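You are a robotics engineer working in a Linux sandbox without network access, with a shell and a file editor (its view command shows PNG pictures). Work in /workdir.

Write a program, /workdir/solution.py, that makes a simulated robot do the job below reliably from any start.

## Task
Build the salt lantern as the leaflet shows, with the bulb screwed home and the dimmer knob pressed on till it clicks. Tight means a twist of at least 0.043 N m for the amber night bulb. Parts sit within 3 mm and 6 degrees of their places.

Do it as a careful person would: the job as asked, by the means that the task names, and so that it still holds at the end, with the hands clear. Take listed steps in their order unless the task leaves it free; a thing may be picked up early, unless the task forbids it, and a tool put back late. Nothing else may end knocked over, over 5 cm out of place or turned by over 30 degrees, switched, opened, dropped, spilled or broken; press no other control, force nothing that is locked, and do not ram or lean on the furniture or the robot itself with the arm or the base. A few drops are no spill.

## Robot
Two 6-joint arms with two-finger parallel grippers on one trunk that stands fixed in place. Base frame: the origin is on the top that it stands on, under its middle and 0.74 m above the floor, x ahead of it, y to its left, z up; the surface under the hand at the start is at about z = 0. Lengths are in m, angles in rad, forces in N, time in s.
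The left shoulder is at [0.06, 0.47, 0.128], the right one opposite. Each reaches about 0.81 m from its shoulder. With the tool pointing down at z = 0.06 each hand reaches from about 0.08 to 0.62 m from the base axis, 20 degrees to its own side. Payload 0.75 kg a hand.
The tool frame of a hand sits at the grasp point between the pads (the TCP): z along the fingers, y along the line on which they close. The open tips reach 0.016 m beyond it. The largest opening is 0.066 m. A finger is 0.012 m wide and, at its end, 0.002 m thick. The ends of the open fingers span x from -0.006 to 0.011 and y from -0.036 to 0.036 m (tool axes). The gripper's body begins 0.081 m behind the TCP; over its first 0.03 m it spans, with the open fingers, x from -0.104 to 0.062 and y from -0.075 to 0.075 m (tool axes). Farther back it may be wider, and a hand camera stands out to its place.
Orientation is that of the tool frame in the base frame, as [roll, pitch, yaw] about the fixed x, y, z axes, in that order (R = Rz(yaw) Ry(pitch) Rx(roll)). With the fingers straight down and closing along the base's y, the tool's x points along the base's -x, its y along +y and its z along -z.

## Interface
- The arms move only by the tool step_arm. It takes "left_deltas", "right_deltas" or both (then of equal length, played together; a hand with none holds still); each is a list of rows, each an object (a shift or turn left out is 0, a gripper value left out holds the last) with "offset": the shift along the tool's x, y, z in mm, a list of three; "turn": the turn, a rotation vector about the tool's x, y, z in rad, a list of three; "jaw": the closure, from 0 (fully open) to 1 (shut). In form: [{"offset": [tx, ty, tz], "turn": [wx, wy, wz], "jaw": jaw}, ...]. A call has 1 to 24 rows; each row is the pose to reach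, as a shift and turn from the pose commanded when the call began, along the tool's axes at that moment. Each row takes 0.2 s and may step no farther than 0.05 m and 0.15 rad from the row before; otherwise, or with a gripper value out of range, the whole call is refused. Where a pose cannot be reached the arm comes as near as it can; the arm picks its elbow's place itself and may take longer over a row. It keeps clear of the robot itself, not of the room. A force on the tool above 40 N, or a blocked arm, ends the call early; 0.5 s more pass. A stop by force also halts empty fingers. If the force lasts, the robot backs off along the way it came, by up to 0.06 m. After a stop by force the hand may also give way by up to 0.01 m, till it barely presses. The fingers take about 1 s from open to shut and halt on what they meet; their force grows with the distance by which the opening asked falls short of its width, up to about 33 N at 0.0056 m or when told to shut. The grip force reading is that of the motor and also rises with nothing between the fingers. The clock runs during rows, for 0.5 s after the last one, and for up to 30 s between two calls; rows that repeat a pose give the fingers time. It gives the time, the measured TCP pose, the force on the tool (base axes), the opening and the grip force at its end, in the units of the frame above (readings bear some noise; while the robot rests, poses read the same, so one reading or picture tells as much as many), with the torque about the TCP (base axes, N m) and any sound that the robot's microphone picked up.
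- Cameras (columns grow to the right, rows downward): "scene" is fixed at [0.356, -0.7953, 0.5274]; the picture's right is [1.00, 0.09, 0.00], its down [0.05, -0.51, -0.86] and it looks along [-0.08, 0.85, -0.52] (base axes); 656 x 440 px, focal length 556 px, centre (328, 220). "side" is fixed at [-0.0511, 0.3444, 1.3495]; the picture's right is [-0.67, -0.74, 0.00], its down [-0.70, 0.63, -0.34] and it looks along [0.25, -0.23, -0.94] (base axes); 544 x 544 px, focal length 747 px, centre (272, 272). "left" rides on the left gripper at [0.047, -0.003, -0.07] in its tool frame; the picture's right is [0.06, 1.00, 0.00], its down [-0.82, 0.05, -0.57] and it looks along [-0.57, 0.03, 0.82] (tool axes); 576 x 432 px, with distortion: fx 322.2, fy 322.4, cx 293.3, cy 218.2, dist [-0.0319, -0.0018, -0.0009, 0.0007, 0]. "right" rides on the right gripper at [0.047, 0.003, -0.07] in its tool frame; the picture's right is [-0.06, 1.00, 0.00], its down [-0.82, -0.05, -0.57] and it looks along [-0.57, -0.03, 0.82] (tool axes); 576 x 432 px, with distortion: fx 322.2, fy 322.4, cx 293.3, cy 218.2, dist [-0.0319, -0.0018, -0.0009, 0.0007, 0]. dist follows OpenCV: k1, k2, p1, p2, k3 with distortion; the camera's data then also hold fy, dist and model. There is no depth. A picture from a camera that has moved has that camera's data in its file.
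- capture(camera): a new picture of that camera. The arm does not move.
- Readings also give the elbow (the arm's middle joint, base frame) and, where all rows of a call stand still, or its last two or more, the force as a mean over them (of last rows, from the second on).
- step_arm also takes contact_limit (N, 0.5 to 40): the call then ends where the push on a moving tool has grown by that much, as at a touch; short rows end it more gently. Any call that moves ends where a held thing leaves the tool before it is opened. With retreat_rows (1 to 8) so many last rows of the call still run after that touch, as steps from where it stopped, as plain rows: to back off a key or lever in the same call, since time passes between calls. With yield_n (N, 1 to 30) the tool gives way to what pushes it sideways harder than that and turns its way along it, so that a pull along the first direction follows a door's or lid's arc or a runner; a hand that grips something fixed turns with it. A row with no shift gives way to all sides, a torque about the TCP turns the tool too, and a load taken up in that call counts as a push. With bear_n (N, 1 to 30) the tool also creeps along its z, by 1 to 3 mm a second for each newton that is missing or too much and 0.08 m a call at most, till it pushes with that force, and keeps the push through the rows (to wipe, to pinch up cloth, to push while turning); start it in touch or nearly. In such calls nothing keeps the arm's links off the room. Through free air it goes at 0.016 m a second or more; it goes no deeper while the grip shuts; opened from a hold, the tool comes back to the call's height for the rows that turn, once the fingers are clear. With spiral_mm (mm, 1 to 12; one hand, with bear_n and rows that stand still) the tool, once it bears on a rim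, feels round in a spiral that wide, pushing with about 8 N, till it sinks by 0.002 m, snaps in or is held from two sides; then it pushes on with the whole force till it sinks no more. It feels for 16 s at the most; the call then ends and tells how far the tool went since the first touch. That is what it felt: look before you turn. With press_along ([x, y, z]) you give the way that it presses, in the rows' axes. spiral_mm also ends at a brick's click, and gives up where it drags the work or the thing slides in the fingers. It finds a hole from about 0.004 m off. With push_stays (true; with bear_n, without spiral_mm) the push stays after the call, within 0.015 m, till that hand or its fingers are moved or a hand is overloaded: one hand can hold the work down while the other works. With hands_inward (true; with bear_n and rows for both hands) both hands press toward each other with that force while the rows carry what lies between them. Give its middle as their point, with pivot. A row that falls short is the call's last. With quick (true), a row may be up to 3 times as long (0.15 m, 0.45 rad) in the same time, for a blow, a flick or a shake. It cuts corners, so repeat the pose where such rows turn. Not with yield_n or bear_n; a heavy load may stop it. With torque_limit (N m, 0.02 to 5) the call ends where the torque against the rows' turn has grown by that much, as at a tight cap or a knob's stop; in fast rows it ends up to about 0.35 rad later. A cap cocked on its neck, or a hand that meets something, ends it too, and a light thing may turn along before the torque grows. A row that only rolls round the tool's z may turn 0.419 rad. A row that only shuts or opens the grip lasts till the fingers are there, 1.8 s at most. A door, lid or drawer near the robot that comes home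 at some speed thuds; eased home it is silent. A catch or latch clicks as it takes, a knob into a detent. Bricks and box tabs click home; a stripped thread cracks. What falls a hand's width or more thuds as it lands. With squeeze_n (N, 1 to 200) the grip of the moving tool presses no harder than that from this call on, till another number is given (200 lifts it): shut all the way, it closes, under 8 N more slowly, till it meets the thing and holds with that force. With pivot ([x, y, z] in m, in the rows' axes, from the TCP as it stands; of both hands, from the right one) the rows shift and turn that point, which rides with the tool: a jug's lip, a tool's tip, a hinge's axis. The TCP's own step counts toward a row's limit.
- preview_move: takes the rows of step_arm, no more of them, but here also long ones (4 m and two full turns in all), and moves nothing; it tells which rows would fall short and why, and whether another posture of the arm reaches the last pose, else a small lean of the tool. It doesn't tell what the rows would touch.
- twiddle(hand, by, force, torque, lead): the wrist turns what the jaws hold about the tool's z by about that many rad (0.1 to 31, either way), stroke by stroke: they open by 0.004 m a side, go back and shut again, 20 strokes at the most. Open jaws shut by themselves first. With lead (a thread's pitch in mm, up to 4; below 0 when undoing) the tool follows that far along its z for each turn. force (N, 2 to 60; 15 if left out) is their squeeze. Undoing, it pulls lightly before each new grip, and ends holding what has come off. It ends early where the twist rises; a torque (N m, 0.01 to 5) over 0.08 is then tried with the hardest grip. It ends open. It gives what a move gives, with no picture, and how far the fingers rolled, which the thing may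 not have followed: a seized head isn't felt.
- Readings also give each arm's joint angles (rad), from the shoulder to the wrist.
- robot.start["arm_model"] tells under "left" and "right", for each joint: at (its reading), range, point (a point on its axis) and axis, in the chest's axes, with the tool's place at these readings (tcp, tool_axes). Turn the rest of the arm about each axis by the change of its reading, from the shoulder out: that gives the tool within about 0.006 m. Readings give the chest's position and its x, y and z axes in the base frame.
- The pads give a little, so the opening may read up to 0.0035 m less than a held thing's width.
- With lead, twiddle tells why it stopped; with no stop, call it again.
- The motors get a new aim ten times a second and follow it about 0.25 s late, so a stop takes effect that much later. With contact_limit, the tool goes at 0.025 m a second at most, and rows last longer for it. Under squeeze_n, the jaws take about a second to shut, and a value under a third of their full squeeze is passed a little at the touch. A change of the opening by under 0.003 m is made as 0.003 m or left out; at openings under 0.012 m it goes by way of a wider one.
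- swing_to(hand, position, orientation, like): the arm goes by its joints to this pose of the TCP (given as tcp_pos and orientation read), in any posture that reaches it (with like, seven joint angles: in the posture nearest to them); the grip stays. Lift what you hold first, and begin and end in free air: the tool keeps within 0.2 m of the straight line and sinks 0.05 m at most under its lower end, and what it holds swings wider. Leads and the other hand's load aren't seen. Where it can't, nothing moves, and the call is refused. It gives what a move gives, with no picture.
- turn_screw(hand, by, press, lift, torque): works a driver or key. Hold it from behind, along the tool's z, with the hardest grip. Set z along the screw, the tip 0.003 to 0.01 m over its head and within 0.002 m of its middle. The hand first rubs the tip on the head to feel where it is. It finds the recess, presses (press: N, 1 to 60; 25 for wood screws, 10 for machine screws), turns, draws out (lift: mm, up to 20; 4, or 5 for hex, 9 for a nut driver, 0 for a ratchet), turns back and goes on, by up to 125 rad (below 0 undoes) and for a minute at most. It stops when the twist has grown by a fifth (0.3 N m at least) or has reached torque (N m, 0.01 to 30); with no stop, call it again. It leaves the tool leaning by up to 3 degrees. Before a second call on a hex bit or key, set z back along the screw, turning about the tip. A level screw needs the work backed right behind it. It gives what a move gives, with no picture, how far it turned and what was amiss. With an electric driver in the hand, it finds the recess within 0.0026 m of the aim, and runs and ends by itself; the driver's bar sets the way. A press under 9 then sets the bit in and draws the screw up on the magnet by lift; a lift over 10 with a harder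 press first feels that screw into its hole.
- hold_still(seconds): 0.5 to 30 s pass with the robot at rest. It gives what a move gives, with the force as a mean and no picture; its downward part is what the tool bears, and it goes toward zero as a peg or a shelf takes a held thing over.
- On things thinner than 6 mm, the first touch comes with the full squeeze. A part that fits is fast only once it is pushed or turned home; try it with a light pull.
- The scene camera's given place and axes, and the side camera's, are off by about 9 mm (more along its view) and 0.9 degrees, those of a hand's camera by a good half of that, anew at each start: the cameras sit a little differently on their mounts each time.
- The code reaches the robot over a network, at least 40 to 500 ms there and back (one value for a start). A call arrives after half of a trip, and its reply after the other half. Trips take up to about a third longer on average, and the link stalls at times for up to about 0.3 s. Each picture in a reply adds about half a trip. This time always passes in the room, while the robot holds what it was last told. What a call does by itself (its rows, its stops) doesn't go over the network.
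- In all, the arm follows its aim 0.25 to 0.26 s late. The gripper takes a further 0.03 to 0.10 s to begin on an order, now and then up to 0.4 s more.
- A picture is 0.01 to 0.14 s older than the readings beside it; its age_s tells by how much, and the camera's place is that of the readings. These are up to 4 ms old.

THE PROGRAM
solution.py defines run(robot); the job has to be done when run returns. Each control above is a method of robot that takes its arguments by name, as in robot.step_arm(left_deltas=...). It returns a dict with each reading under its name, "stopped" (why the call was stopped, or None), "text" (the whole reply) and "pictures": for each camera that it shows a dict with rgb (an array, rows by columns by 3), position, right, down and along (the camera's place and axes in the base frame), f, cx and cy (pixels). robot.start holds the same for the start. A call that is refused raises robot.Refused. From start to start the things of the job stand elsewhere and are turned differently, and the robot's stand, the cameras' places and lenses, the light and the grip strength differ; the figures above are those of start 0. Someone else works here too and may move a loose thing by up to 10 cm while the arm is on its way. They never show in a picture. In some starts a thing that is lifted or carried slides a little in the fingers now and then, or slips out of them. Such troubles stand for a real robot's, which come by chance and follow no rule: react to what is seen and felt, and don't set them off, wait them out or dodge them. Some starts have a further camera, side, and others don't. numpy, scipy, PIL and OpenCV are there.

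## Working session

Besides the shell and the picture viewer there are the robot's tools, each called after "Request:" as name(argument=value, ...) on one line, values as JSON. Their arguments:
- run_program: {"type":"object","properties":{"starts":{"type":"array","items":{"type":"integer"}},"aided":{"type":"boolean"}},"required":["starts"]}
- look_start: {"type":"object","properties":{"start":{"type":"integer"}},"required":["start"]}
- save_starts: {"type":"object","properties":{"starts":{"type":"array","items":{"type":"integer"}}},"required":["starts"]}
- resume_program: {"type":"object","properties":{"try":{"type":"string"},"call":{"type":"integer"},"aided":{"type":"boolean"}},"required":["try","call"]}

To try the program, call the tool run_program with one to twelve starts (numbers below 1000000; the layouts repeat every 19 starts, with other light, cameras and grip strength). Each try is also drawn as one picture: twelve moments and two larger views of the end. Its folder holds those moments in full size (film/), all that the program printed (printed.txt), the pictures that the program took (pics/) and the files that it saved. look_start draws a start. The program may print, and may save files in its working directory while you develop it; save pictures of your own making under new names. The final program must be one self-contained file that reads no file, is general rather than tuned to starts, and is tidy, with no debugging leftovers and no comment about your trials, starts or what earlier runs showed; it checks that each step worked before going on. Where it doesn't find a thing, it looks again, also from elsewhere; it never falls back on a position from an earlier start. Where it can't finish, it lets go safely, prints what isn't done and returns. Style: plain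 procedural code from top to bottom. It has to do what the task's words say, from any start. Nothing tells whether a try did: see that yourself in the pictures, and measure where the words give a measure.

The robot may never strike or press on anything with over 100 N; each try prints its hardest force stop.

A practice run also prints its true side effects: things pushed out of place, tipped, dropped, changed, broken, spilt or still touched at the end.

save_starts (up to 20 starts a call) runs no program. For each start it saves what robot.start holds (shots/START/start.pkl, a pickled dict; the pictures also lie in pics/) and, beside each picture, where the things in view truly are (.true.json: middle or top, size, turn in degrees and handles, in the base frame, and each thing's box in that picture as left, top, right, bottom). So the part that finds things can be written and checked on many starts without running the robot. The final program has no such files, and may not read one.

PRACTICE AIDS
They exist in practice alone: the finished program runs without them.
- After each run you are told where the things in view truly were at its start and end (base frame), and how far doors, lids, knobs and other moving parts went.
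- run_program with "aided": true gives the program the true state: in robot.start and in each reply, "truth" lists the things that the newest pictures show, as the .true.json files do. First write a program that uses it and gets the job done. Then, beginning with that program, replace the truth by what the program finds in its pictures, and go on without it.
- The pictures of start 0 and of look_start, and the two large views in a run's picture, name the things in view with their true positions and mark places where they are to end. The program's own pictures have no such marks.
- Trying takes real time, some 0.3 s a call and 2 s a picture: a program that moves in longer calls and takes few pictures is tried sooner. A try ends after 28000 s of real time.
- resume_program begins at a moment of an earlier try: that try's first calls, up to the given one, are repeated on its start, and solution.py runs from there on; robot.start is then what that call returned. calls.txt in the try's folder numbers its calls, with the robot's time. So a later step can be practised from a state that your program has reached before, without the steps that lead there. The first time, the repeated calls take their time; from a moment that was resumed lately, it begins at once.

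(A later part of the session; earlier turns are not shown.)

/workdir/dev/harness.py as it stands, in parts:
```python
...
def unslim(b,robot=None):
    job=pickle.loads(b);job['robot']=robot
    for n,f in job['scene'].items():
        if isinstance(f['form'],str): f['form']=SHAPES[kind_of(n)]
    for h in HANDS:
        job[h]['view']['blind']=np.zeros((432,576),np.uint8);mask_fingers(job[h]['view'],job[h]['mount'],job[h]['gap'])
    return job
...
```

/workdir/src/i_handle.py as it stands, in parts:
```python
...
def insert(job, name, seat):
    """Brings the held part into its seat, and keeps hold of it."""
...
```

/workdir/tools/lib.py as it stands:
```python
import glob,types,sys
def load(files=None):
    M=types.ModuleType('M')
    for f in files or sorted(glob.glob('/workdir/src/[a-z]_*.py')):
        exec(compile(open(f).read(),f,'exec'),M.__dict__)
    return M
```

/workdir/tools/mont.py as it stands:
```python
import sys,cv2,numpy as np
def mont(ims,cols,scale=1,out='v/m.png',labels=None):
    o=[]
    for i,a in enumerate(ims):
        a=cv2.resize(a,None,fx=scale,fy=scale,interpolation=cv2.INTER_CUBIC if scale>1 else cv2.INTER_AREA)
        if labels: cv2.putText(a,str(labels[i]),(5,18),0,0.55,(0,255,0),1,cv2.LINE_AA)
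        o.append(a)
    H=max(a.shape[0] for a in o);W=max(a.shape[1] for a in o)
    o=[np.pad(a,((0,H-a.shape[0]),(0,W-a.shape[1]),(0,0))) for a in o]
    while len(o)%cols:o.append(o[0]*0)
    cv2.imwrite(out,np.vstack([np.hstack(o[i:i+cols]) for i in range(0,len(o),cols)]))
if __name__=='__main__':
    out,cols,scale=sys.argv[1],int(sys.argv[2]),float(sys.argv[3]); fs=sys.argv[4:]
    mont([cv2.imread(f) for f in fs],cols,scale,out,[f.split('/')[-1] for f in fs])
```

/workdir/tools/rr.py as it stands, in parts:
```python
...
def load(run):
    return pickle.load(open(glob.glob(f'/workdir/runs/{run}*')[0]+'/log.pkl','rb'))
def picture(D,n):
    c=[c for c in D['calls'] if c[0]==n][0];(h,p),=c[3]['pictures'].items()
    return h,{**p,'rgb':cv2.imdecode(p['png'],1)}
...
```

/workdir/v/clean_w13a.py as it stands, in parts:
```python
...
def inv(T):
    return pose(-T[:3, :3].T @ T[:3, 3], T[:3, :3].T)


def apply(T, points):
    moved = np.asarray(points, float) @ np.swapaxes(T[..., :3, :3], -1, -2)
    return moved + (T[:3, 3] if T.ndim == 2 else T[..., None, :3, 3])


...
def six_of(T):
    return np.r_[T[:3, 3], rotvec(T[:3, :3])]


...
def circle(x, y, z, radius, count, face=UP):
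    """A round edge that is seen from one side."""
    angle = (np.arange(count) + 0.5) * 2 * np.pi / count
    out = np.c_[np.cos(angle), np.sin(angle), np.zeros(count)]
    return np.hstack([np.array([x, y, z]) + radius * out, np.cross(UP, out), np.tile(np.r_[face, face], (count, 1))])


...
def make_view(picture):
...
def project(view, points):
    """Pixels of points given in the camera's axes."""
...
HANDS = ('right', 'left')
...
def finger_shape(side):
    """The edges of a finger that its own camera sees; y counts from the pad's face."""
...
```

```bash
cd /workdir; cat src/f_see.py
```

```text
# ---------------------------------------------------------------- the hands' cameras

def finger_shape(side):
    """The edges of a finger that its own camera sees; y counts from the pad's face."""
    tip, near, far, inner, outer = MM * np.array([(7.42, 2.21, 16), (7.42, 0, 16), (-2.32, 0, 16), (-26.12, 6.61, -50),
                                                  (14.79, 17.69, -20)]) * (1, side, 1)
    face = unit((1, 0, -1))
    return shape([edge(tip, outer, face, face, 0.1 * MM), edge(near, far, face, face, 0.1 * MM)[6:36:3],
                  edge(far, inner, face, face, 0.1 * MM)])


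def fit_mount(shots, given):
    """Finds the camera's place on the hand from the outlines of the fingers in (view, gap) shots."""
    scene = {'mount': frame(given, doubt_of(3, 5.5, 0.4, 0.4))}
    for k, (_, gap) in enumerate(shots):
        scene[f'eye {k}'] = frame(np.eye(4), parent='mount')
        for side in (-1, 1):
            scene[f'finger {k} {side}'] = {**frame(shift(y=side * gap / 2), form=finger_shape(side)), 'only in': f'eye {k}'}
    views = {f'eye {k}': {**view, 'blind': np.zeros_like(view['blind'])} for k, (view, _) in enumerate(shots)}
    best = (0, given)
    offsets = np.column_stack(grid_of((0, -4, 4), (0, -4, 4), (0, -7, 7))) * MM
    for offset in offsets[np.argsort(np.linalg.norm(offsets, axis=1))]:
        scene['mount']['at'] = given @ pose(offset)
        fit(scene, views, (14, 6, 3))
        support = np.mean([f['support'] for f in scene.values() if f['form'] is not None])
        best = max(best, (support, scene['mount']['at']), key=lambda pair: pair[0])
        if support > 0.85:
            break
    return best


def mask_fingers(view, mount, gap):
    outline = MM * np.array([(-30.4, 7.8, -62), (-2.3, 0, 16), (7.4, 0, 16), (7.4, 2.2, 16), (14.8, 17.7, -20),
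                             (17, 19, -21), (17, 75, -21)]) + (0, gap / 2, 0)
    mask = np.zeros_like(view['blind'])
    for side in (-1, 1):
        pixels = project(view, apply(inv(mount), outline * (1, side, 1)))
        beyond = view['centre'][0] + 900 * side
        pixels = np.vstack([pixels, (beyond, pixels[-1, 1]), (beyond, 900), (pixels[0, 0], 900)])
        cv2.fillPoly(mask, [np.rint(pixels).astype(np.int32)], 1)
    view['blind'] = cv2.dilate(mask, np.ones((9, 9), np.uint8))
    return view


def take_view(job, hand):
    arm, reply = job[hand], listen(job, job['robot'].capture(camera=hand))
    arm['view'] = mask_fingers(make_view(reply['pictures'][hand]), arm['mount'], arm['gap'])
    return arm['view']


# ---------------------------------------------------------------- looking

def copy_of(scene):
    return {name: dict(f) for name, f in scene.items()}


def evidence(f, name=None):
    """How much speaks for a fitted frame: its edge points that found a step, less some of those that did not. More is
    asked of the dome, whose outline fits fairly well in any attitude."""
    return f['count'] * (f['support'] - (0.6 if name == 'dome' else 0.35))


def locate_hand(job, hand, view):
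    """Finds the hand's camera among the known things and corrects the fix by it."""
    age_fix(job, hand)
    place_arms(job)
    eye, doubt = hand + ' eye', tool_doubt(job, hand)
    base = copy_of(job['scene'])
    for name, f in base.items():
        if chain(base, name)[-1] in HANDS or not f.get('landmark'):
            f.update(use=0, doubt=np.zeros(6))
    base[hand]['doubt'] = np.maximum(2 * doubt, doubt_of(3, 3, 1, 1))
    span = int(2.5 * view['focal'][0] * (doubt[3:5].max() + doubt[:2].max() / 0.25))
    best = None
    for wide in (False, True):
        guesses = [np.eye(4)]
        if wide or span > 8:
            guesses = camera_guesses(base, eye, view, int(np.clip(span, 18, 48)), np.clip(3 * doubt[5], 1.5 * DEG, 7 * DEG),
                                     0.007 * wide)
        for guess in guesses:
            scene = copy_of(base)
            scene[hand]['at'] = world_of(base, eye) @ guess @ inv(base[eye]['at'])
            fit(scene, {eye: view}, (12, 6, 3) if wide or span > 8 else (7, 3))
            if best is None or evidence(scene[eye]) > evidence(best[eye]):
                best = scene
            if best[eye]['support'] > 0.8:
                break
        if best[eye]['support'] > 0.72 or best[eye]['count'] < 40:
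            break
    if best[eye]['support'] < 0.58 or best[eye]['count'] < 40:
        return False
    sighting = inv(best['board']['at']) @ best[hand]['at'], best[hand]['spread']
    if correct_fix(job, hand, *sighting):
        return True
    if best[eye]['support'] < 0.75 or best[eye]['count'] < 200:
        return False
    job['spread'][FIX_OF[hand], FIX_OF[hand]] += np.diag(0.3 * ARM_DOUBT) ** 2
    return correct_fix(job, hand, *sighting)


def is_held(f):
    return f['parent'] in HANDS and f['form'] is not None


def slip_doubt(kind):
    """How far a held part may shift along and about the tool's axes. The dome can roll every way between the pads."""
    sizes = {'tile': (1.5, 0.1, 1.5, 0.2, 2, 0.2), 'dome': (1.5, 0.4, 1.5, 4, 5, 4)}.get(kind, (1.5, 0.4, 1.5, 0.8, 2, 0.8))
    return np.array(sizes) * (MM, MM, MM, DEG, DEG, DEG)


def slid(kind, gripped, at):
    """The nearest to this pose in the hand that a held part can reach by sliding and swinging along the pads."""
    is_free = slip_doubt(kind) > (MM, MM, MM, DEG, DEG, DEG)
    return pose(PAD) @ nudge(is_free * six_of(pose(-PAD) @ at @ inv(gripped) @ pose(PAD))) @ pose(-PAD) @ gripped


def unsunk(kind, at):
    """This pose of a part, raised if it would else reach into the table."""
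    solids, slope = SHAPES[kind]['solids'], np.abs(at[2, :3])
    down = np.where(solids[:, 6] > 0, solids[:, 3] * np.hypot(*slope[:2]) + solids[:, 5] * slope[2], solids[:, 3:6] @ slope)
    return shift(z=max(0, (down - apply(at, solids[:, :3])[:, 2]).max())) @ at


def refit(job, views, reaches=(6, 3)):
    """Fits all things to these pictures. A thing that is in sight but not where it was is marked 'missing'.
    A held thing may have slid along the pads; its 'carried' pose also takes up the error of the hand's own."""
    place_arms(job)
    scene = copy_of(job['scene'])
    for hand in HANDS:
        scene[hand]['doubt'] = tool_doubt(job, hand)
    for name, f in job['scene'].items():
        if is_held(f):
            pads, on_pads = f['parent'] + ' pads', pose(-PAD) @ f['gripped']
            guess = slid(kind_of(name), f['gripped'], f['at']) @ inv(on_pads)
            scene[pads] = {**frame(guess, slip_doubt(kind_of(name)), parent=f['parent']), 'at': f['at'] @ inv(on_pads)}
            scene[name].update(parent=pads, at=on_pads, doubt=np.zeros(6))
    fit(scene, views, reaches)
    for name, f in job['scene'].items():
        if f['use'] and f['form'] is not None:
            new = scene[name]
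            f.update(count=new['count'], support=new['support'], spread=new['spread'])
            if new['count'] < 12:
                continue
            f['missing'] = new['support'] < 0.45
            if (f['doubt'].any() or is_held(f)) and not f['missing']:
                at = inv(world_of(scene, f['parent'])) @ world_of(scene, name)
                at = unsunk(kind_of(name), at) if name in PARTS and f['parent'] == 'board' else at
                f.update(at=at, guess=at, carried=inv(world_of(job['scene'], f['parent'])) @ world_of(scene, name),
                         doubt=np.minimum(f['doubt'], np.maximum(2 * np.sqrt(np.diag(new['spread'])), f['least'])))


def try_poses(job, views, name, poses, doubt, reaches=(10, 5, 3)):
    """Fits one thing from each of these poses (in the world's axes). Gives the fitted frames, best first."""
    base = copy_of(job['scene'])
    for other, f in base.items():
        f.update(use=f['use'] * (name in chain(base, other)), doubt=np.zeros(6))
    parent = base[name]['parent'] if name in base else 'board'
    tries = []
    for at in poses:
        scene = {**copy_of(base), name: frame(inv(world_of(base, parent)) @ at, doubt, SHAPES[kind_of(name)], parent)}
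        fit(scene, views, reaches)
        tries.append(scene[name])
    return sorted(tries, key=lambda f: -evidence(f, name))


def edge_scores(job, views, name, poses):
    """For many poses near the first, how well a thing's edges lie on the edges of the pictures."""
    form, scores = SHAPES[kind_of(name)], np.zeros(len(poses))
    for eye, view in views.items():
        back = inv(world_of(job['scene'], eye))
        place = apply(inv(back @ poses[0]), np.zeros(3))
        points, tangents = outline_of(form, place)
        clear = ~hidden_by(form['solids'], points, place, -0.3 * MM)
        points, tangents = (rows[clear][::clear.sum() // 120 + 1] for rows in (points, tangents))
        pixels = project(view, apply(back @ poses, points))
        way = project(view, apply(back @ poses, points + 0.1 * MM * tangents)) - pixels
        scores += edge_score(view, pixels, way[..., ::-1] * (1, -1), 5)
    return scores


def likely_poses(job, views, name, poses, count):
    solid = SHAPES[kind_of(name)]['solids'][0]
    marks = apply(poses, [solid[:3] + solid[3:6], solid[:3] - solid[3:6]])
    return poses[best_few(edge_scores(job, views, name, poses), marks.reshape(-1, 6), 0.003, count)]


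def follow_slip(job, views, name):
    """Finds a held thing anew if it has slid or swung between the pads."""
    f, kind = job['scene'][name], kind_of(name)
    place_arms(job)
    at, doubt, reaches = f['at'], doubt_of(2, 2, 1.5, 1.5), (6, 3)
    best = try_poses(job, views, name, [world_of(job['scene'], name)], doubt, reaches)[0]
    if kind == 'dome':
        doubt, reaches = doubt_of(2, 2, 5, 0), (10, 6, 3)
    widest = 44 if kind == 'tile' else 100
    for enough, swings in ((0.8, (-24, 25, 1.2)), (0.55, (-widest, widest + 1, 2))):
        if best['support'] > enough or best['count'] < 12:
            break
        x, z, swing = grid_of(*[np.r_[0, np.arange(*span)] for span in ((-9, 10, 1.5), (-8, 22, 1.5), swings)])
        slips = pose(np.c_[x, 0 * x, z] * MM + PAD, spun(swing * DEG, 1)) @ pose(-PAD)
        poses = job['scene'][f['parent']]['at'] @ slips @ at
        found = try_poses(job, views, name, [poses[0], *likely_poses(job, views, name, poses, 6)], doubt, reaches)[0]
        if evidence(found) > evidence(best) + 5 and found['support'] > 0.55:
            best, f['at'] = found, slid(kind, f['gripped'], found['at'])


def dome_poses(job, views):
    """The likeliest poses of the dome near its present place, in whatever attitude."""
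    k, middle = np.arange(150), shift(z=0.016)
    attitudes = middle @ pose(axes=spun(2.4 * k, 2) @ spun(np.arccos(1 - k / 74.5), 1)) @ inv(middle)
    shifts = pose(MM * np.column_stack(grid_of(*[(0, -2, 2, -4, 4, -6.5, 6.5, -9, 9)] * 3)))
    poses = shifts @ (world_of(job['scene'], 'dome') @ attitudes)[:, None]
    scores = np.array([edge_scores(job, views, 'dome', some) for some in poses])
    best = np.argsort(-scores.max(1))[:12]
    return poses[best, scores.argmax(1)[best]]


def check_turn(job, views, name):
    """The bulb looks much the same from both ends, a tile after a quarter turn and the dome from every side. If the
    pictures speak for another turn, it is adopted."""
    f, at, kind = job['scene'][name], world_of(job['scene'], name), kind_of(name)
    doubt, reaches = doubt_of(2, 3, 2, 0), (10, 6, 3)
    if kind == 'dome':
        same = other = try_poses(job, views, name, [at], doubt, reaches)[0]
        if same['support'] < 0.85 and same['count'] > 40:
            other = try_poses(job, views, name, dome_poses(job, views), doubt_of(3, 3, 8, 0), (6, 4, 3))[0]
    else:
        other_turn, offsets = {'bulb': (END_FOR_END, ((0, 0), (0, -3), (0, 3))),
                               'tile': (TILE_SIDEWAYS, ((0, 0), *5 * np.array(CORNERS)))}[kind]
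        same, other = (try_poses(job, views, name, [each @ shift(0, y * MM, z * MM) for y, z in offsets], doubt, reaches)[0]
                       for each in (at, at @ other_turn))
    if other['support'] > max(0.75, same['support'] + 0.08) and evidence(other, name) > evidence(same, name) + 6:
        f.update({key: other['at'] for key in ('at', 'guess', 'gripped', 'carried')}, missing=False)
        raise Setback(f'the {kind} is turned otherwise than it seemed')


def look(job, *hands):
    views = {hand + ' eye': take_view(job, hand) for hand in hands}
    for hand in hands:
        job[hand]['located'] = locate_hand(job, hand, views[hand + ' eye'])
    trusted = {hand + ' eye': views[hand + ' eye'] for hand in hands if job[hand]['located'] or hand == hands[0]}
    if held_part(job):
        follow_slip(job, trusted, held_part(job))
    refit(job, trusted)
    return views


def put(job, name, at, doubt, parent='board', least=None, landmark=False):
    """Enters a thing in the scene. Its doubt never sinks under the least, since it may shift between pictures."""
    job['scene'][name] = {**frame(at, doubt, SHAPES[kind_of(name)], parent), 'landmark': landmark, 'missing': False,
                          'least': np.zeros(6) + (doubt if least is None else least), 'count': 0, 'support': 0.0,
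                          'carried': at, 'gripped': at}


def share_seen(job, hand, camera, spots):
    """The share of the spots that this hand's camera would see from that pose."""
    view, scene = job[hand]['view'], job['scene']
    seen = apply(inv(camera), spots)
    keep = in_sight(view, project(view, seen), 15) & (seen[:, 2] > 0.03)
    for name, f in scene.items():
        if f['form'] is not None and not f.get('missing') and kind_of(chain(scene, name)[-1]) != hand:
            back = inv(world_of(scene, name))
            keep[keep] = ~hidden_by(f['form']['solids'], apply(back, spots[keep]), apply(back, camera[:3, 3]), -MM)
    return keep.mean()


def arm_solids(job, hand, q):
    """The solids that an arm would fill at these readings."""
    moved = {**job, 'scene': copy_of(job['scene']), hand: {**job[hand], 'q': q}}
    place_arms(moved)
    return obstacles(moved, None, [name for name in moved['scene'] if kind_of(name) != hand], 0.0)


def go_to_look(job, hand, spots, distances, heights, bearings=None, avoid=(), other_way=()):
    """Takes the hand to where its camera sees most of the spots. Distances, heights (angles above the level) and
    bearings (of the line of sight) are listed best first; avoid lists camera places that were tried before, and
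    other_way the readings that the other arm is about to go through."""
    spots = np.atleast_2d(spots)
    arm = job[hand]
    around = np.arange(-9, 9) * 20 * DEG
    far, high, bearing, roll = grid_of(distances, heights, around if bearings is None else bearings, around)
    cost = 0.25 * (np.argmax(far[:, None] == np.array(distances), 1) + np.argmax(high[:, None] == np.array(heights), 1))
    axes = spun(bearing, 2) @ spun(np.pi / 2 + high, 1) @ spun(roll, 2)
    cameras = pose(spots.mean(0) - far[:, None] * axes[:, :, 2], axes @ spun(-0.27, 0))
    q = joints_to(job, hand, cameras @ inv(arm['mount']))
    cost = cost + strain_of(q) + 0.12 * np.abs(q - arm['q']).sum(1)
    for place in avoid:
        cost += 3 * (np.linalg.norm(cameras[:, :3, 3] - place, axis=1) < 0.5 * far)
    solids = np.vstack([obstacles(job, hand), *[arm_solids(job, OTHER[hand], stop) for stop in other_way]])
    balls, good = np.vstack([hand_balls(arm['gap']), load_balls(job, hand)]), []
    for i in np.argsort(cost)[:1500]:
        if not np.isfinite(cost[i]) or (len(good) > 2 and cost[i] > sorted(good)[1][0]):
            break
        if clearances(job, hand, q[i], solids, balls)[0] > 0.02:
            good.append((cost[i] + 5 * (1 - share_seen(job, hand, cameras[i], spots)), i))
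    return any(travel(job, hand, q[i]) for _, i in sorted(good)[:3])


# ---------------------------------------------------------------- finding the board and the plinth

def top_marks(form, highest=1.0, most=150):
    rows = form['edges']
    rows = rows[(rows[:, 8] > 0.9) & (rows[:, 2] <= highest)]
    return rows[::len(rows) // most + 1]


def stock_board(job, at):
    job['fix'][48:] = at[0, 3], at[1, 3], yaw_of(at)
    job['scene']['sides']['at'] = shift(y=at[1, 3])
    put(job, 'board', at, 0.0, None, landmark=True)
    for k, place in enumerate(POSTS_AT):
        put(job, f'post {k}', shift(*place, MAT_TOP), doubt_of(1, 0, 0.15, 1.5), least=doubt_of(0.3, 0, 0.1, 0.5),
            landmark=True)
    for k, place in enumerate(TILES_AT):
        put(job, f'tile {k}', shift(*place, MAT_TOP), doubt_of(1, 0, 0.15, 0.7), least=doubt_of(0.3, 0, 0.1, 0.3),
            landmark=True)
    put(job, 'roof', shift(*ROOF_AT), doubt_of(1.5, 0, 0, 1), least=doubt_of(0.5, 0, 0, 0.3), landmark=True)


def find_board(job, hand, view):
    eye, tries = hand + ' eye', []
    camera = world_of(job['scene'], eye)
    for at in search(view, camera, top_marks(SHAPES['board'], most=400), 0.0, np.arange(-12, 13, 2) * DEG,
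                     (0.2, 0.48, -0.22, 0.28), 6, 5):
        trial = {**job, 'scene': copy_of(job['scene']), 'fix': job['fix'].copy()}
        del trial['scene']['unknown']
        stock_board(trial, at)
        scene = trial['scene']
        scene[hand]['doubt'] = doubt_of(15, 15, 4, 4)
        uses = {name: f['use'] for name, f in scene.items()}
        for reaches, low_only in (((14, 8), True), ((12, 6, 3), False)):
            for name, f in scene.items():
                f['use'] = uses[name] * (name == 'board' or not low_only)
            fit(scene, {eye: view}, reaches)
        tries.append(scene)
        if scene[eye]['support'] > 0.75 and scene[eye]['count'] > 300:
            break
    scene = max(tries, key=lambda s: evidence(s[eye]))
    if scene[eye]['support'] < 0.6 or scene[eye]['count'] < 200:
        return False
    del job['scene']['unknown']
    stock_board(job, scene['board']['at'])
    correct_fix(job, hand, inv(scene['board']['at']) @ scene[hand]['at'], scene[hand]['spread'])
    place_arms(job)
    return True


def find_plinth(job, hand, view):
    poses = search(view, world_of(job['scene'], hand + ' eye'), top_marks(SHAPES['plinth'], 0.01), MAT_TOP + PLINTH_HIGH,
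                   np.arange(0, 360, 3) * DEG, (0.12, 0.52, -0.25, 0.32), 6)
    views, doubt = {hand + ' eye': view}, doubt_of(6, 0, 0, 4)
    at = job['scene']['board']['at'] @ try_poses(job, views, 'plinth', poses, doubt)[0]['at']
    best, second = try_poses(job, views, 'plinth', [at @ turn(z=k * np.pi / 2) for k in range(4)], doubt, (4, 3))[:2]
    if best['support'] < 0.65 or best['count'] < 110 or evidence(best) < evidence(second) + 15:
        return False
    put(job, 'plinth', best['at'], doubt_of(1.2, 0, 0, 0.6), landmark=True)
    return True


def new_job(robot):
    job = {'robot': robot, 'dice': np.random.default_rng(0), 'fix': np.zeros(51), 'last seen': {}, 'built': {},
           'watched from': {}, 'looked from': [], 'failed grips': [], 'put off': [], 'meant for': 0,
           'clicked': False, 'tight': False, 'jammed': False,
           'spread': np.diag(np.r_[ARM_DOUBT, ARM_DOUBT, 0.1, 0.1, 0.2] ** 2),
           'scene': {'room': frame(np.eye(4), form=room_shape(), use=0),
                     'sides': frame(shift(y=-0.05), form=sides_shape(), use=0),
                     'unknown': frame(np.eye(4), use=0, form=shape(solids=[block(0.3, 0, 0.6, 1.0, 0, 0.14),
                                                                           block(0.72, 0, 0.4, 0.9, 0, 0.27)]))}}
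    for hand in HANDS:
        view = make_view(robot.start['pictures'][hand])
        mount = inv(read_tool(robot.start, hand)) @ view['given']
        job[hand] = {'located': False, 'given mount': mount, 'mount': mount, 'view': view}
    take_in(job, robot.start)
    for hand in HANDS:
        job[hand]['seen at'] = job[hand]['q']
        lose_aim(job, hand)
    return job


def park(job, hand):
    side = np.sign(SHOULDER[hand][1])
    goal = joints_of(hand, pose((0.32, 0.45 * side, 0.27), spun(170 * DEG, 1)))
    return np.abs(goal - job[hand]['q']).max() < 0.1 or travel(job, hand, goal)


def on_board(job, *points):
    return apply(job['scene']['board']['at'], np.array(points, float))


def calibrate_camera(job, hand):
    arm, shots = job[hand], []
    for gap in (0.024, WIDEST):
        set_jaw(job, hand, gap)
        shots.append((take_view(job, hand), arm['gap']))
    support, arm['mount'] = fit_mount(shots, arm['given mount'])
    mask_fingers(arm['view'], arm['mount'], arm['gap'])
    place_arms(job)
    return support > 0.75
```

```bash
cd /workdir; cat tools/rr.py | head -80; ls runs/045_start228 | head -20; ls runs/045_start228/pics | head; cat tools/t_tip.py
```

```text
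"""offline access to a harness run"""
import sys;sys.path.insert(0,'/workdir/tools')
import lib,glob,pickle,cv2,numpy as np
from mont import mont
import dbg
M=lib.load(sorted(glob.glob('/workdir/src/[a-z]_*.py'))+['/workdir/dev/harness.py']);globals().update({k:v for k,v in M.__dict__.items() if k[0]!='_'})
def load(run):
    return pickle.load(open(glob.glob(f'/workdir/runs/{run}*')[0]+'/log.pkl','rb'))
def picture(D,n):
    c=[c for c in D['calls'] if c[0]==n][0];(h,p),=c[3]['pictures'].items()
    return h,{**p,'rgb':cv2.imdecode(p['png'],1)}
def at_look(D,n,after=True):
    n,hands,a,b=[l for l in D['looks'] if l[0]>=n][0];job=unslim(b if after else a);views={}
    for k,h in enumerate(hands):
        h,p=picture(D,n-len(hands)+1+k);v=make_view(p);job[h]['view']=mask_fingers(v,job[h]['mount'],job[h]['gap']);views[h+' eye']=v
        job[h]['q']=unslim(b)[h]['q']
    place_arms(job)
    return job,views
def show(run,ns,cols=2,scale=1.3,crop=None,dots=True,out='v/a.png'):
    D=load(run);ims=[];lab=[]
    for n in ns or [l[0] for l in D['looks']]:
        job,views=at_look(D,n)
        for e,v in views.items():
            a=dbg.draw(M,job['scene'] if dots else {e:frame(np.eye(4))},e,v,scale)
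            if crop: a=a[int(crop[1]*scale):int(crop[3]*scale),int(crop[0]*scale):int(crop[2]*scale)]
            ims.append(a);lab.append(f'{n} {e}')
    mont(ims,cols,1,out,lab)
if __name__=='__main__':
    import argparse;p=argparse.ArgumentParser();p.add_argument('run');p.add_argument('ns',type=int,nargs='*');p.add_argument('-c',type=int,default=2);p.add_argument('-s',type=float,default=1.2);p.add_argument('-x',type=int,nargs=4);p.add_argument('-n',action='store_true');a=p.parse_args()
    show(a.run,a.ns,a.c,a.s,a.x,not a.n)
calls.txt
film
film.png
log.pkl
log.txt
marks.pkl
pics
printed.txt
solution.py
000_left.json
000_left.png
000_right.json
000_right.png
000_scene.json
000_scene.png
000_side.json
000_side.png
003_right.json
003_right.png
import sys;sys.path.insert(0,'/workdir/tools')
from rr import *
np.set_printoptions(precision=1,suppress=True,linewidth=200)
D=load('045_start228');ims=[];lab=[]
for n in (626,636,773,839,1050,1074):
    job,views=at_look(D,n);v=views['left eye'];cam=world_of(job['scene'],'left eye')
    tool=held_at(job,'dome')@inv(job['scene']['dome']['at']);g=job['right']['gap']/2
    tips=apply(tool,np.array([(x*MM,s*(g+y*MM),0.016) for x in (-2.3,7.4) for s in (-1,1) for y in (0,2.2)]))
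    rf=world_of(job['scene'],'roof')
    print(n,'tips over roof',(apply(inv(rf),tips)[:,2]-0.012)[::2]*1e3)
    im=np.uint8(np.clip(255*(v['image']/255)**0.5,0,255))[...,::-1].copy();px=project(v,apply(inv(cam),tips));c=np.int32(px.mean(0))
    im=cv2.resize(im,None,fx=4,fy=4,interpolation=cv2.INTER_CUBIC)
    for p in px: cv2.circle(im,tuple(np.int32(p*4+1.5)),3,(0,255,0),-1)
    x,y=np.clip(c*4-220,0,None);ims.append(im[y:y+440,x:x+440]);lab.append(n)
mont(ims,3,1,'v/a.png',lab)
import glob,os
for d in sorted(glob.glob('/workdir/runs/04[05]_*')):
    D=load(os.path.basename(d));job=unslim(D['looks'][3][3])
    print(d[-12:],*[six_of(inv(job[h]['given mount'])@job[h]['mount'])*(1e3,1e3,1e3,57.3,57.3,57.3) for h in HANDS],*[job[h]['mount'][:3,3]*1e3 for h in HANDS])
```

```bash
cd /workdir; cat src/b_edges.py
```

```text
# ---------------------------------------------------------------- shapes: edges to look for, solids that hide them

def edge(a, b, face, other, step=2.5 * MM):
    """Rows of point, tangent and the normals of the two faces that meet there."""
    a, b = np.asarray(a, float), np.asarray(b, float)
    count = int(np.clip(np.linalg.norm(b - a) / step + 0.37, 2, 40))
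    part = (np.arange(count)[:, None] + 0.75) / (count + 0.5)
    return np.hstack([a + part * (b - a), np.tile(np.r_[unit(b - a), face, other], (count, 1))])


def rectangle(x, y, wide, deep):
    return [(x + sx * wide / 2, y + sy * deep / 2) for sx, sy in ((-1, -1), (1, -1), (1, 1), (-1, 1))]


def prism(outline, low, high, step=2.5 * MM, foot=True):
    """The edges of an upright prism whose outline runs anticlockwise."""
    ring = np.array([(x, y, 0.0) for x, y in outline])
    out = unit(np.cross(np.roll(ring, -1, 0) - ring, UP))
    rows = []
    for i, (a, b) in enumerate(zip(ring, np.roll(ring, -1, 0))):
        rows.append(edge(a + high * UP, b + high * UP, UP, out[i], step))
        if foot:
            rows.append(edge(a + low * UP, b + low * UP, -UP, out[i], step))
        if np.cross(out[i - 1], out[i])[2] > 0:
            rows.append(edge(a + low * UP, a + high * UP, out[i - 1], out[i], 1.6 * step))
    return np.vstack(rows)


def pit(outline, z, step=2.5 * MM):
    """The rim of a hole with straight sides."""
    ring = np.array([(x, y, z) for x, y in outline])
    return np.vstack([edge(a, b, UP, UP, step) for a, b in zip(ring, np.roll(ring, -1, 0))])


def circle(x, y, z, radius, count, face=UP):
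    """A round edge that is seen from one side."""
    angle = (np.arange(count) + 0.5) * 2 * np.pi / count
    out = np.c_[np.cos(angle), np.sin(angle), np.zeros(count)]
    return np.hstack([np.array([x, y, z]) + radius * out, np.cross(UP, out), np.tile(np.r_[face, face], (count, 1))])


def lathe(x, y, profile, step=2 * MM):
    """A convex turned body, given as (radius, z): its corners and the spacing of the points on its contour."""
    angle = np.arange(48) * np.pi / 24
    return np.vstack([np.c_[x + r * np.cos(angle), y + r * np.sin(angle), np.full(48, z)] for r, z in profile]), step


def block(x, y, wide, deep, low, high, round_=False):
    return (x, y, (low + high) / 2, wide / 2, deep / 2, (high - low) / 2, round_)


def rod(x, y, radius, low, high):
    return block(x, y, 2 * radius, 2 * radius, low, high, True)


def shape(edges=(), solids=(), turned=(), rounding=0.0):
    return {'edges': np.vstack([np.zeros((0, 12)), *edges]), 'solids': np.array(solids, float).reshape(-1, 7),
            'turned': turned, 'rounding': rounding}


def outline_of(form, eye):
    """The points and tangents of a shape's edges and contours that face an eye, in the shape's axes."""
    rows = form['edges']
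    ray = unit(eye - rows[:, :3])
    a, b = (ray * rows[:, 6:9]).sum(1), (ray * rows[:, 9:12]).sum(1)
    low, high = np.minimum(a, b), np.maximum(a, b)
    out, grazed = rows[:, 6:9] + rows[:, 9:12], unit(np.cross(rows[:, 3:6], ray))
    bulge = np.where(low[:, None] > 0, unit(out), grazed * np.sign((grazed * out).sum(1))[:, None])
    keep = (high > 0.04) & ~((low > 0) & (low < 0.09))
    points, tangents = [(rows[:, :3] + form['rounding'] * (bulge - out))[keep]], [rows[keep, 3:6]]
    for corners, step in form['turned']:
        ahead = corners.mean(0) - eye
        side = unit(np.cross(ahead, (0.31, 0.53, 0.79)))
        plane = (corners - eye) @ np.column_stack([side, unit(np.cross(ahead, side))])
        plane *= ahead @ ahead / np.maximum((corners - eye) @ ahead, 1e-6)[:, None]
        hull = cv2.convexHull(np.float32(plane / MM), returnPoints=False).ravel()
        hull = np.r_[hull, hull[0]]
        run = np.r_[0, np.cumsum(np.linalg.norm(np.diff(plane[hull], axis=0), axis=1))]
        at = np.linspace(0, run[-1], int(np.clip(run[-1] / step, 8, 200)), endpoint=False) + step / 3
        points.append(np.column_stack([np.interp(at, run, corners[hull, k]) for k in range(3)]))
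        tangents.append(unit(np.diff(corners[hull], axis=0))[np.minimum(np.searchsorted(run, at), len(run) - 1) - 1])
    return np.vstack(points), np.vstack(tangents)


def hidden_by(solids, points, eye, grow):
    """Which of the lines from the points to the eye cross one of the solids."""
    if not len(solids) or not len(points):
        return np.zeros(len(points), bool)
    start = points[:, None, :] - solids[None, :, :3]
    way = (eye - points)[:, None, :] + 1e-12
    half = np.maximum(solids[None, :, 3:6] + grow, 1e-5)
    t0, t1 = (-half - start) / way, (half - start) / way
    enter, leave = np.minimum(t0, t1).max(2), np.maximum(t0, t1).min(2)
    a = (way[..., :2] ** 2).sum(2)
    b = (way[..., :2] * start[..., :2]).sum(2)
    root = b * b - a * ((start[..., :2] ** 2).sum(2) - half[..., 0] ** 2)
    width = np.sqrt(np.maximum(root, 0))
    is_round = solids[None, :, 6] > 0
    enter = np.where(is_round, np.maximum(enter, (-b - width) / a), enter)
    leave = np.where(is_round, np.minimum(leave, (-b + width) / a), leave)
    return (np.maximum(enter, 0) < np.minimum(leave, 1)).any(1)


# ---------------------------------------------------------------- pictures

def make_view(picture):
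    rgb = np.asarray(picture['rgb'])
    image = cv2.GaussianBlur(rgb.astype(np.float32), (0, 0), 0.6)
    axes = np.column_stack([picture['right'], picture['down'], picture['along']]).astype(float)
    u, _, v = np.linalg.svd(axes)
    return {'rgb': rgb, 'image': image, 'given': pose(picture['position'], u @ v),
            'focal': np.array([picture['f'], picture.get('fy', picture['f'])], float),
            'centre': np.array([picture['cx'], picture['cy']], float) - 0.5,
            'dist': np.asarray(picture.get('dist', np.zeros(5)), float),
            'blind': np.zeros(rgb.shape[:2], np.uint8)}


def project(view, points):
    """Pixels of points given in the camera's axes."""
    xy = points[..., :2] / np.maximum(points[..., 2:], 1e-3)
    k1, k2, p1, p2, k3 = view['dist'][:5]
    x, y = xy[..., 0], xy[..., 1]
    r2 = np.minimum(x * x + y * y, 2.0)
    gain = 1 + r2 * (k1 + r2 * (k2 + r2 * k3))
    bent = np.stack([x * gain + 2 * p1 * x * y + p2 * (r2 + 2 * x * x),
                     y * gain + 2 * p2 * x * y + p1 * (r2 + 2 * y * y)], -1)
    return bent * view['focal'] + view['centre']


def rays(view, pixels):
    """Directions, in the camera's axes and at depth one, of pixels."""
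    pixels = np.asarray(pixels, float)
    out = np.concatenate([(pixels - view['centre']) / view['focal'], np.ones(pixels.shape[:-1] + (1,))], -1)
    for _ in range(4):
        out[..., :2] += (pixels - project(view, out)) / view['focal']
    return out


def on_level(view, camera, pixels, z):
    way = rays(view, pixels) @ camera[:3, :3].T
    return camera[:3, 3] + way * ((z - camera[2, 3]) / np.minimum(way[..., 2:], -1e-3))


def in_sight(view, pixels, border=4):
    high, wide = view['blind'].shape
    x, y = np.rint(np.clip(pixels[..., 0], -9, 9999)).astype(int), np.rint(np.clip(pixels[..., 1], -9, 9999)).astype(int)
    inside = (x >= border) & (x < wide - border) & (y >= border) & (y < high - border)
    return inside & (view['blind'][np.clip(y, 0, high - 1), np.clip(x, 0, wide - 1)] == 0)


def sample(image, pixels):
    grid = pixels.astype(np.float32).reshape(len(pixels), -1, 2)
    values = cv2.remap(image, grid[..., 0], grid[..., 1], cv2.INTER_LINEAR, borderMode=cv2.BORDER_REPLICATE)
    return values.reshape(pixels.shape[:-1] + image.shape[2:])


def edge_peaks(view, pixels, normals, reach):
    """Across each expected edge: the offsets of the colour steps within reach, and how clear each is."""
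    steps = np.arange(-reach - 2, reach + 3)
    along = np.c_[-normals[:, 1], normals[:, 0]]
    grid = (pixels[:, None, None] + steps[None, :, None, None] * normals[:, None, None]
            + np.array([-1.5, 0, 1.5])[None, None, :, None] * along[:, None, None])
    colours = sample(view['image'], grid)
    line = colours.mean(2)
    across = np.linalg.norm(line[:, 2:] - line[:, :-2], axis=2) / 2
    sideways = np.linalg.norm(colours[:, 1:-1, 2] - colours[:, 1:-1, 0], axis=2) / 3
    before, here, after = across[:, :-2], across[:, 1:-1], across[:, 2:]
    offsets = steps[2:-2] + np.clip(0.5 * (before - after) / np.minimum(before - 2 * here + after, -1e-6), -0.5, 0.5)
    contrast = np.maximum(here - 1.2, 0) / (line[:, 2:-2].mean(2) + 40)
    clear = contrast ** 2 / (contrast ** 2 + 0.04 ** 2) * np.exp(-(sideways[:, 1:-1] / (0.5 * here + 0.5)) ** 2)
    clear = clear * ((here >= before) & (here > after))
    best = np.argsort(-clear, axis=1)[:, :5]
    return np.take_along_axis(offsets, best, 1), np.take_along_axis(clear, best, 1)


# ---------------------------------------------------------------- fitting shapes to pictures
# A scene maps names to frames. A frame has a pose 'at' in its parent's axes, an expected pose 'guess',
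# the doubt of that guess along and about its own axes (0 holds it), and perhaps a shape.

def frame(at, doubt=0.0, form=None, parent=None, use=1.0):
    return {'at': at.copy(), 'guess': at.copy(), 'doubt': np.zeros(6) + doubt, 'form': form,
            'parent': parent, 'use': use}


def doubt_of(across, along, lean, spin):
    """A doubt from millimetres across and along z, and degrees of lean and of spin about z."""
    return np.array([across * MM, across * MM, along * MM, lean * DEG, lean * DEG, spin * DEG])


def chain(scene, name):
    return [] if name is None else [name] + chain(scene, scene[name]['parent'])


def world_of(scene, name):
    return np.eye(4) if name is None else world_of(scene, scene[name]['parent']) @ scene[name]['at']


def visible_edges(scene, camera_name, view):
    """For each shape in use: its unhidden edge points (own axes), their pixels and normals in the picture."""
    camera = world_of(scene, camera_name)
    things = {n: inv(camera) @ world_of(scene, n) for n, f in scene.items()
              if f['form'] is not None and n not in chain(scene, camera_name)}
    backs = {n: inv(T) for n, T in things.items()}
    found = {}
    for name, T in things.items():
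        if not scene[name]['use'] or scene[name].get('only in', camera_name) != camera_name:
            continue
        points, tangents = outline_of(scene[name]['form'], backs[name][:3, 3])
        seen = apply(T, points)
        pixels = project(view, seen)
        way = project(view, apply(T, points + tangents * 1e-4)) - pixels
        keep = (seen[:, 2] > 0.02) & in_sight(view, pixels)
        keep &= np.linalg.norm(way, axis=1) * seen[:, 2] / view['focal'][0] > 0.12e-4
        for other, back in backs.items():
            if keep.any():
                keep[keep] = ~hidden_by(scene[other]['form']['solids'], apply(back, seen[keep]), back[:3, 3],
                                        -0.3 * MM if other == name else -0.1 * MM)
        if keep.any():
            way = unit(way[keep])
            found[name] = (points[keep], pixels[keep], np.c_[way[:, 1], -way[:, 0]])
    return found


def match(scene, views, reach):
    pairs = []
    for camera_name, view in views.items():
        for name, (points, pixels, normals) in visible_edges(scene, camera_name, view).items():
            offsets, clear = edge_peaks(view, pixels, normals, reach)
            pairs.append({'camera': camera_name, 'name': name, 'points': points, 'normals': normals,
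                          'steps': (pixels * normals).sum(1)[:, None] + offsets, 'clear': clear})
    return pairs


def misfit(scene, views, pair, blur):
    """Per edge point: how far the likeliest colour step lies from it, and the belief in that step."""
    camera = world_of(scene, pair['camera'])
    spots = apply(world_of(scene, pair['name']), pair['points'])
    seen = apply(inv(camera), spots)
    gaps = pair['steps'] - (project(views[pair['camera']], seen) * pair['normals']).sum(1)[:, None]
    odds = pair['clear'] * np.exp(-0.5 * (gaps / blur) ** 2)
    total = odds.sum(1)
    return (odds * gaps).sum(1) / (total + 1e-9), total / (total + 0.15), spots, seen, camera


def fit(scene, views, reaches=(8, 4, 3)):
    """Moves the doubted frames till their shapes' edges lie on the colour steps of the pictures.
    Leaves in each frame its 'support' (the share of its edge points that found a step), the 'count' of
    these points and the 'spread' (covariance) that is left."""
    free = [n for n, f in scene.items() if f['doubt'].any()]
    slot = {n: slice(6 * i, 6 * i + 6) for i, n in enumerate(free)}
    stiffness = np.concatenate([1 / np.maximum(scene[n]['doubt'], 1e-7) ** 2 for n in free] + [np.zeros(0)])
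    normal, pairs = np.diag(stiffness), []
    for reach in reaches:
        pairs = match(scene, views, reach)
        for blur in np.geomspace(reach / 2, max(0.8, reach / 5), 4) if free else ():
            normal = np.diag(stiffness)
            pull = -stiffness * np.concatenate([six_of(inv(scene[n]['guess']) @ scene[n]['at']) for n in free])
            frames = {n: world_of(scene, n) for n in free}
            for pair in pairs:
                gap, belief, spots, seen, camera = misfit(scene, views, pair, blur)
                slope = pair['normals'] * views[pair['camera']]['focal'] / seen[:, 2:]
                slope = np.c_[slope, -(slope * seen[:, :2]).sum(1) / seen[:, 2]] @ camera[:3, :3].T
                rows = np.zeros((len(gap), len(stiffness)))
                for sign, end in ((1, pair['name']), (-1, pair['camera'])):
                    for n in chain(scene, end):
                        if n in slot:
                            R, origin = frames[n][:3, :3], frames[n][:3, 3]
                            rows[:, slot[n]] += sign * np.hstack([slope @ R, np.cross(spots - origin, slope) @ R])
                weight = belief * scene[pair['name']]['use'] / (0.7 + 0.5 * blur) ** 2
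                normal += rows.T @ (rows * weight[:, None])
                pull += rows.T @ (weight * gap)
            step = np.linalg.solve(normal, pull)
            for n in free:
                scene[n]['at'] = scene[n]['at'] @ nudge(step[slot[n]])
    spread = np.linalg.inv(normal) if free else None
    for name, f in scene.items():
        beliefs = [misfit(scene, views, p, 0.9)[1] for p in pairs if name in (p['name'], p['camera'])]
        beliefs = np.concatenate(beliefs + [np.zeros(0)])
        f['count'] = len(beliefs)
        f['support'] = float((beliefs > 0.5).mean()) if len(beliefs) else 0.0
        f['spread'] = spread[slot[name], slot[name]] if name in slot else np.zeros((6, 6))


def edge_maps(view, slack):
    """For eight directions, a picture of how clear an edge of that direction lies within slack pixels."""
    key = ('maps', slack)
    if key not in view:
        smooth = cv2.GaussianBlur(view['image'], (0, 0), 0.8)
        dx, dy = cv2.Sobel(smooth, cv2.CV_32F, 1, 0) / 8, cv2.Sobel(smooth, cv2.CV_32F, 0, 1) / 8
        xx, yy, xy = (dx * dx).sum(2), (dy * dy).sum(2), (dx * dy).sum(2)
        contrast = np.maximum(np.sqrt(xx + yy) - 1, 0) / (smooth.mean(2) + 40)
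        clear = contrast ** 2 / (contrast ** 2 + 0.05 ** 2) * (view['blind'] == 0)
        angle = 0.5 * np.arctan2(2 * xy, xx - yy)
        maps = []
        for k in range(8):
            layer = (clear * np.exp(-(wrap(angle - k * np.pi / 8, np.pi) / 0.3) ** 2)).astype(np.float32)
            layer = cv2.dilate(layer, np.ones((slack | 1, slack | 1), np.uint8))
            layer = cv2.GaussianBlur(layer, (0, 0), 0.4 * slack)
            layer -= cv2.blur(layer, (8 * slack + 15, 8 * slack + 15))
            layer[view['blind'] > 0] = 0
            maps.append(np.pad(layer[1:-1, 1:-1], 1))
        view[key] = np.array(maps)
    return view[key]


def edge_score(view, pixels, normals, slack):
    """The mean clearness of edges at the pixels, over the last axis of points."""
    maps = edge_maps(view, slack)
    bins = np.rint(np.arctan2(normals[..., 1], normals[..., 0]) / (np.pi / 8)).astype(int) % 8
    x = np.clip(pixels[..., 0] + 0.5, 0, maps.shape[2] - 1).astype(int)
    y = np.clip(pixels[..., 1] + 0.5, 0, maps.shape[1] - 1).astype(int)
    return maps[bins, y, x].mean(-1)


def best_few(scores, places, apart, count):
    """The indices of the highest scores whose places lie apart."""
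    scores, picks = scores.astype(float), []
    while len(picks) < count and np.isfinite(scores.max()):
        picks.append(int(scores.argmax()))
        scores[np.linalg.norm(places - places[picks[-1]], axis=1) < apart] = -np.inf
    return picks


def camera_guesses(scene, camera_name, view, span, roll, stray=0.0, count=5):
    """Moves of a camera that lay the scene's edges on those of its picture: turns by up to span pixels and roll,
    and shifts by the stray."""
    found = visible_edges(scene, camera_name, view)
    if not found:
        return np.eye(4)[None]
    back = inv(world_of(scene, camera_name))
    points = np.vstack([apply(back @ world_of(scene, name), f[0]) for name, f in found.items()])
    every = len(points) // 200 + 1
    points, normals = points[::every], np.vstack([f[2] for f in found.values()])[::every]
    steps = np.arange(-span, span + 1, 3) / view['focal'][0]
    turns = np.column_stack(grid_of(steps, steps, np.linspace(-roll, roll, 2 * int(roll / (1.2 * DEG)) + 1)))
    axes = Rotation.from_rotvec(turns).as_matrix()
    places, moves, scores = [], [], []
    for offset in np.column_stack(grid_of(*[np.unique([-stray, 0, stray])] * 3)):
        sway = rot(np.cross(offset, UP) / np.median(points[:, 2]))
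        places.append(np.c_[turns * (1, 1, 0.4), np.tile(4 * offset, (len(turns), 1))])
        moves.append(pose(offset, sway @ axes))
        scores += [edge_score(view, project(view, (points - offset) @ sway @ part), normals, 3)
                   for part in np.array_split(axes, len(axes) // 1000 + 1)]
    return np.vstack(moves)[best_few(np.concatenate(scores), np.vstack(places), 7 / view['focal'][0], count)]


def from_above(view, camera, z, xs, ys):
    """The picture laid on the level z."""
    x, y = np.meshgrid(xs, ys)
    seen = apply(inv(camera), np.stack([x, y, np.full_like(x, z)], -1))
    pixels = project(view, seen)
    return {'image': sample(view['image'], pixels), 'blind': np.uint8(~in_sight(view, pixels) | (seen[..., 2] < 0.05))}


def search(view, camera, marks, z, yaws, area, count, slack=3, cell=2 * MM):
    """The level poses at height z, within the area (x and y from, to), at which the marks (rows of edge point and
    tangent) lie best on the edges of the picture."""
    rim = int(np.hypot(marks[:, 0], marks[:, 1]).max() / cell) + 2
    xs, ys = (np.arange(low - rim * cell, high + rim * cell, cell) for low, high in (area[:2], area[2:]))
    levels = np.round(marks[:, 2], 3)
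    maps = {level: edge_maps(from_above(view, camera, z + level, xs, ys), slack) for level in set(levels)}
    high, wide = len(ys) - 2 * rim, len(xs) - 2 * rim
    found = []
    for yaw in yaws:
        cells = np.rint(marks[:, :3] @ spun(yaw, 2).T / cell).astype(int) + rim
        bins = np.rint((np.arctan2(marks[:, 4], marks[:, 3]) + yaw + np.pi / 2) / (np.pi / 8)).astype(int) % 8
        total = np.zeros((high, wide), np.float32)
        for (i, j, _), k, level in zip(cells, bins, levels):
            total += maps[level][k, j:j + high, i:i + wide]
        for _ in range(count):
            _, score, _, (i, j) = cv2.minMaxLoc(total)
            found.append((score, xs[i + rim], ys[j + rim], yaw))
            cv2.circle(total, (i, j), 6, -1e3, -1)
    score, x, y, yaw = np.array(found).T
    places = np.c_[x, y, 0.04 * np.cos(yaw), 0.04 * np.sin(yaw)]
    return [flat(x[i], y[i], z, yaw[i]) for i in best_few(score, places, 0.012, count)]
```

```bash
cd /workdir; cat > tools/t_mount.py <<'EOF'
import sys;sys.path.insert(0,'/workdir/tools')
from rr import *
np.set_printoptions(precision=1,suppress=True,linewidth=200)
run=sys.argv[1];D=load(run)
job=unslim(D['looks'][3][3])
ims=[];lab=[]
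caps=[c for c in D['calls'][:40] if c[3].get('pictures') and c[1]=='capture']
for h in HANDS:
    cs=[c for c in caps if h in c[3]['pictures']][:2]
    for c in cs:
        _,p=picture(D,c[0]);v=make_view(p);gap=c[3][h+'_finger_gap']
        im=np.uint8(np.clip(255*(v['image']/255)**0.5,0,255))[...,::-1].copy()
        s=2;im=cv2.resize(im,None,fx=s,fy=s,interpolation=cv2.INTER_CUBIC)
        for side in (-1,1):
            pts=finger_shape(side)['edges'][:,:3]+(0,side*gap/2,0)
            for mount,col in ((job[h]['mount'],(0,255,0)),(job[h]['given mount'],(0,0,255))):
                for q in project(v,apply(inv(mount),pts))[::2]: cv2.circle(im,tuple(np.int32(q*s+0.5)),1,col,-1)
        ims.append(im[s*170:]);lab.append(f'{c[0]} {h} {gap}')
    print(h,six_of(inv(job[h]['given mount'])@job[h]['mount'])*(1e3,1e3,1e3,57.3,57.3,57.3),v['focal'],v['centre'],v['dist'])
mont(ims,2,0.8,'v/a.png',lab)
EOF
python3 tools/t_mount.py 045_start228; head -30 runs/045_start228/calls.txt
```

```text
1 0.9 s swing_to
2 2.5 s step_arm
3 2.5 s capture
4 4.2 s step_arm
5 4.2 s capture
6 9.7 s step_arm
7 11.3 s step_arm
8 11.3 s capture
9 12.8 s step_arm
10 12.8 s capture
11 14.2 s swing_to
12 15.6 s step_arm
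13 15.7 s capture
14 17.3 s step_arm
15 17.3 s capture
16 22.0 s step_arm
17 27.4 s step_arm
18 27.5 s capture
19 31.2 s step_arm
20 31.2 s capture
21 36.3 s step_arm
22 36.4 s capture
23 44.2 s step_arm
24 44.3 s capture
25 51.3 s step_arm
26 52.1 s step_arm
27 56.5 s step_arm
28 56.5 s capture
29 60.5 s step_arm
30 60.5 s captureTraceback (most recent call last):
  File "/workdir/tools/t_mount.py", line 11, in <module>
    _,p=picture(D,c[0]);v=make_view(p);gap=c[3][h+'_finger_gap']
                                           ~~~~^^^^^^^^^^^^^^^^^
KeyError: 'right_finger_gap'
```

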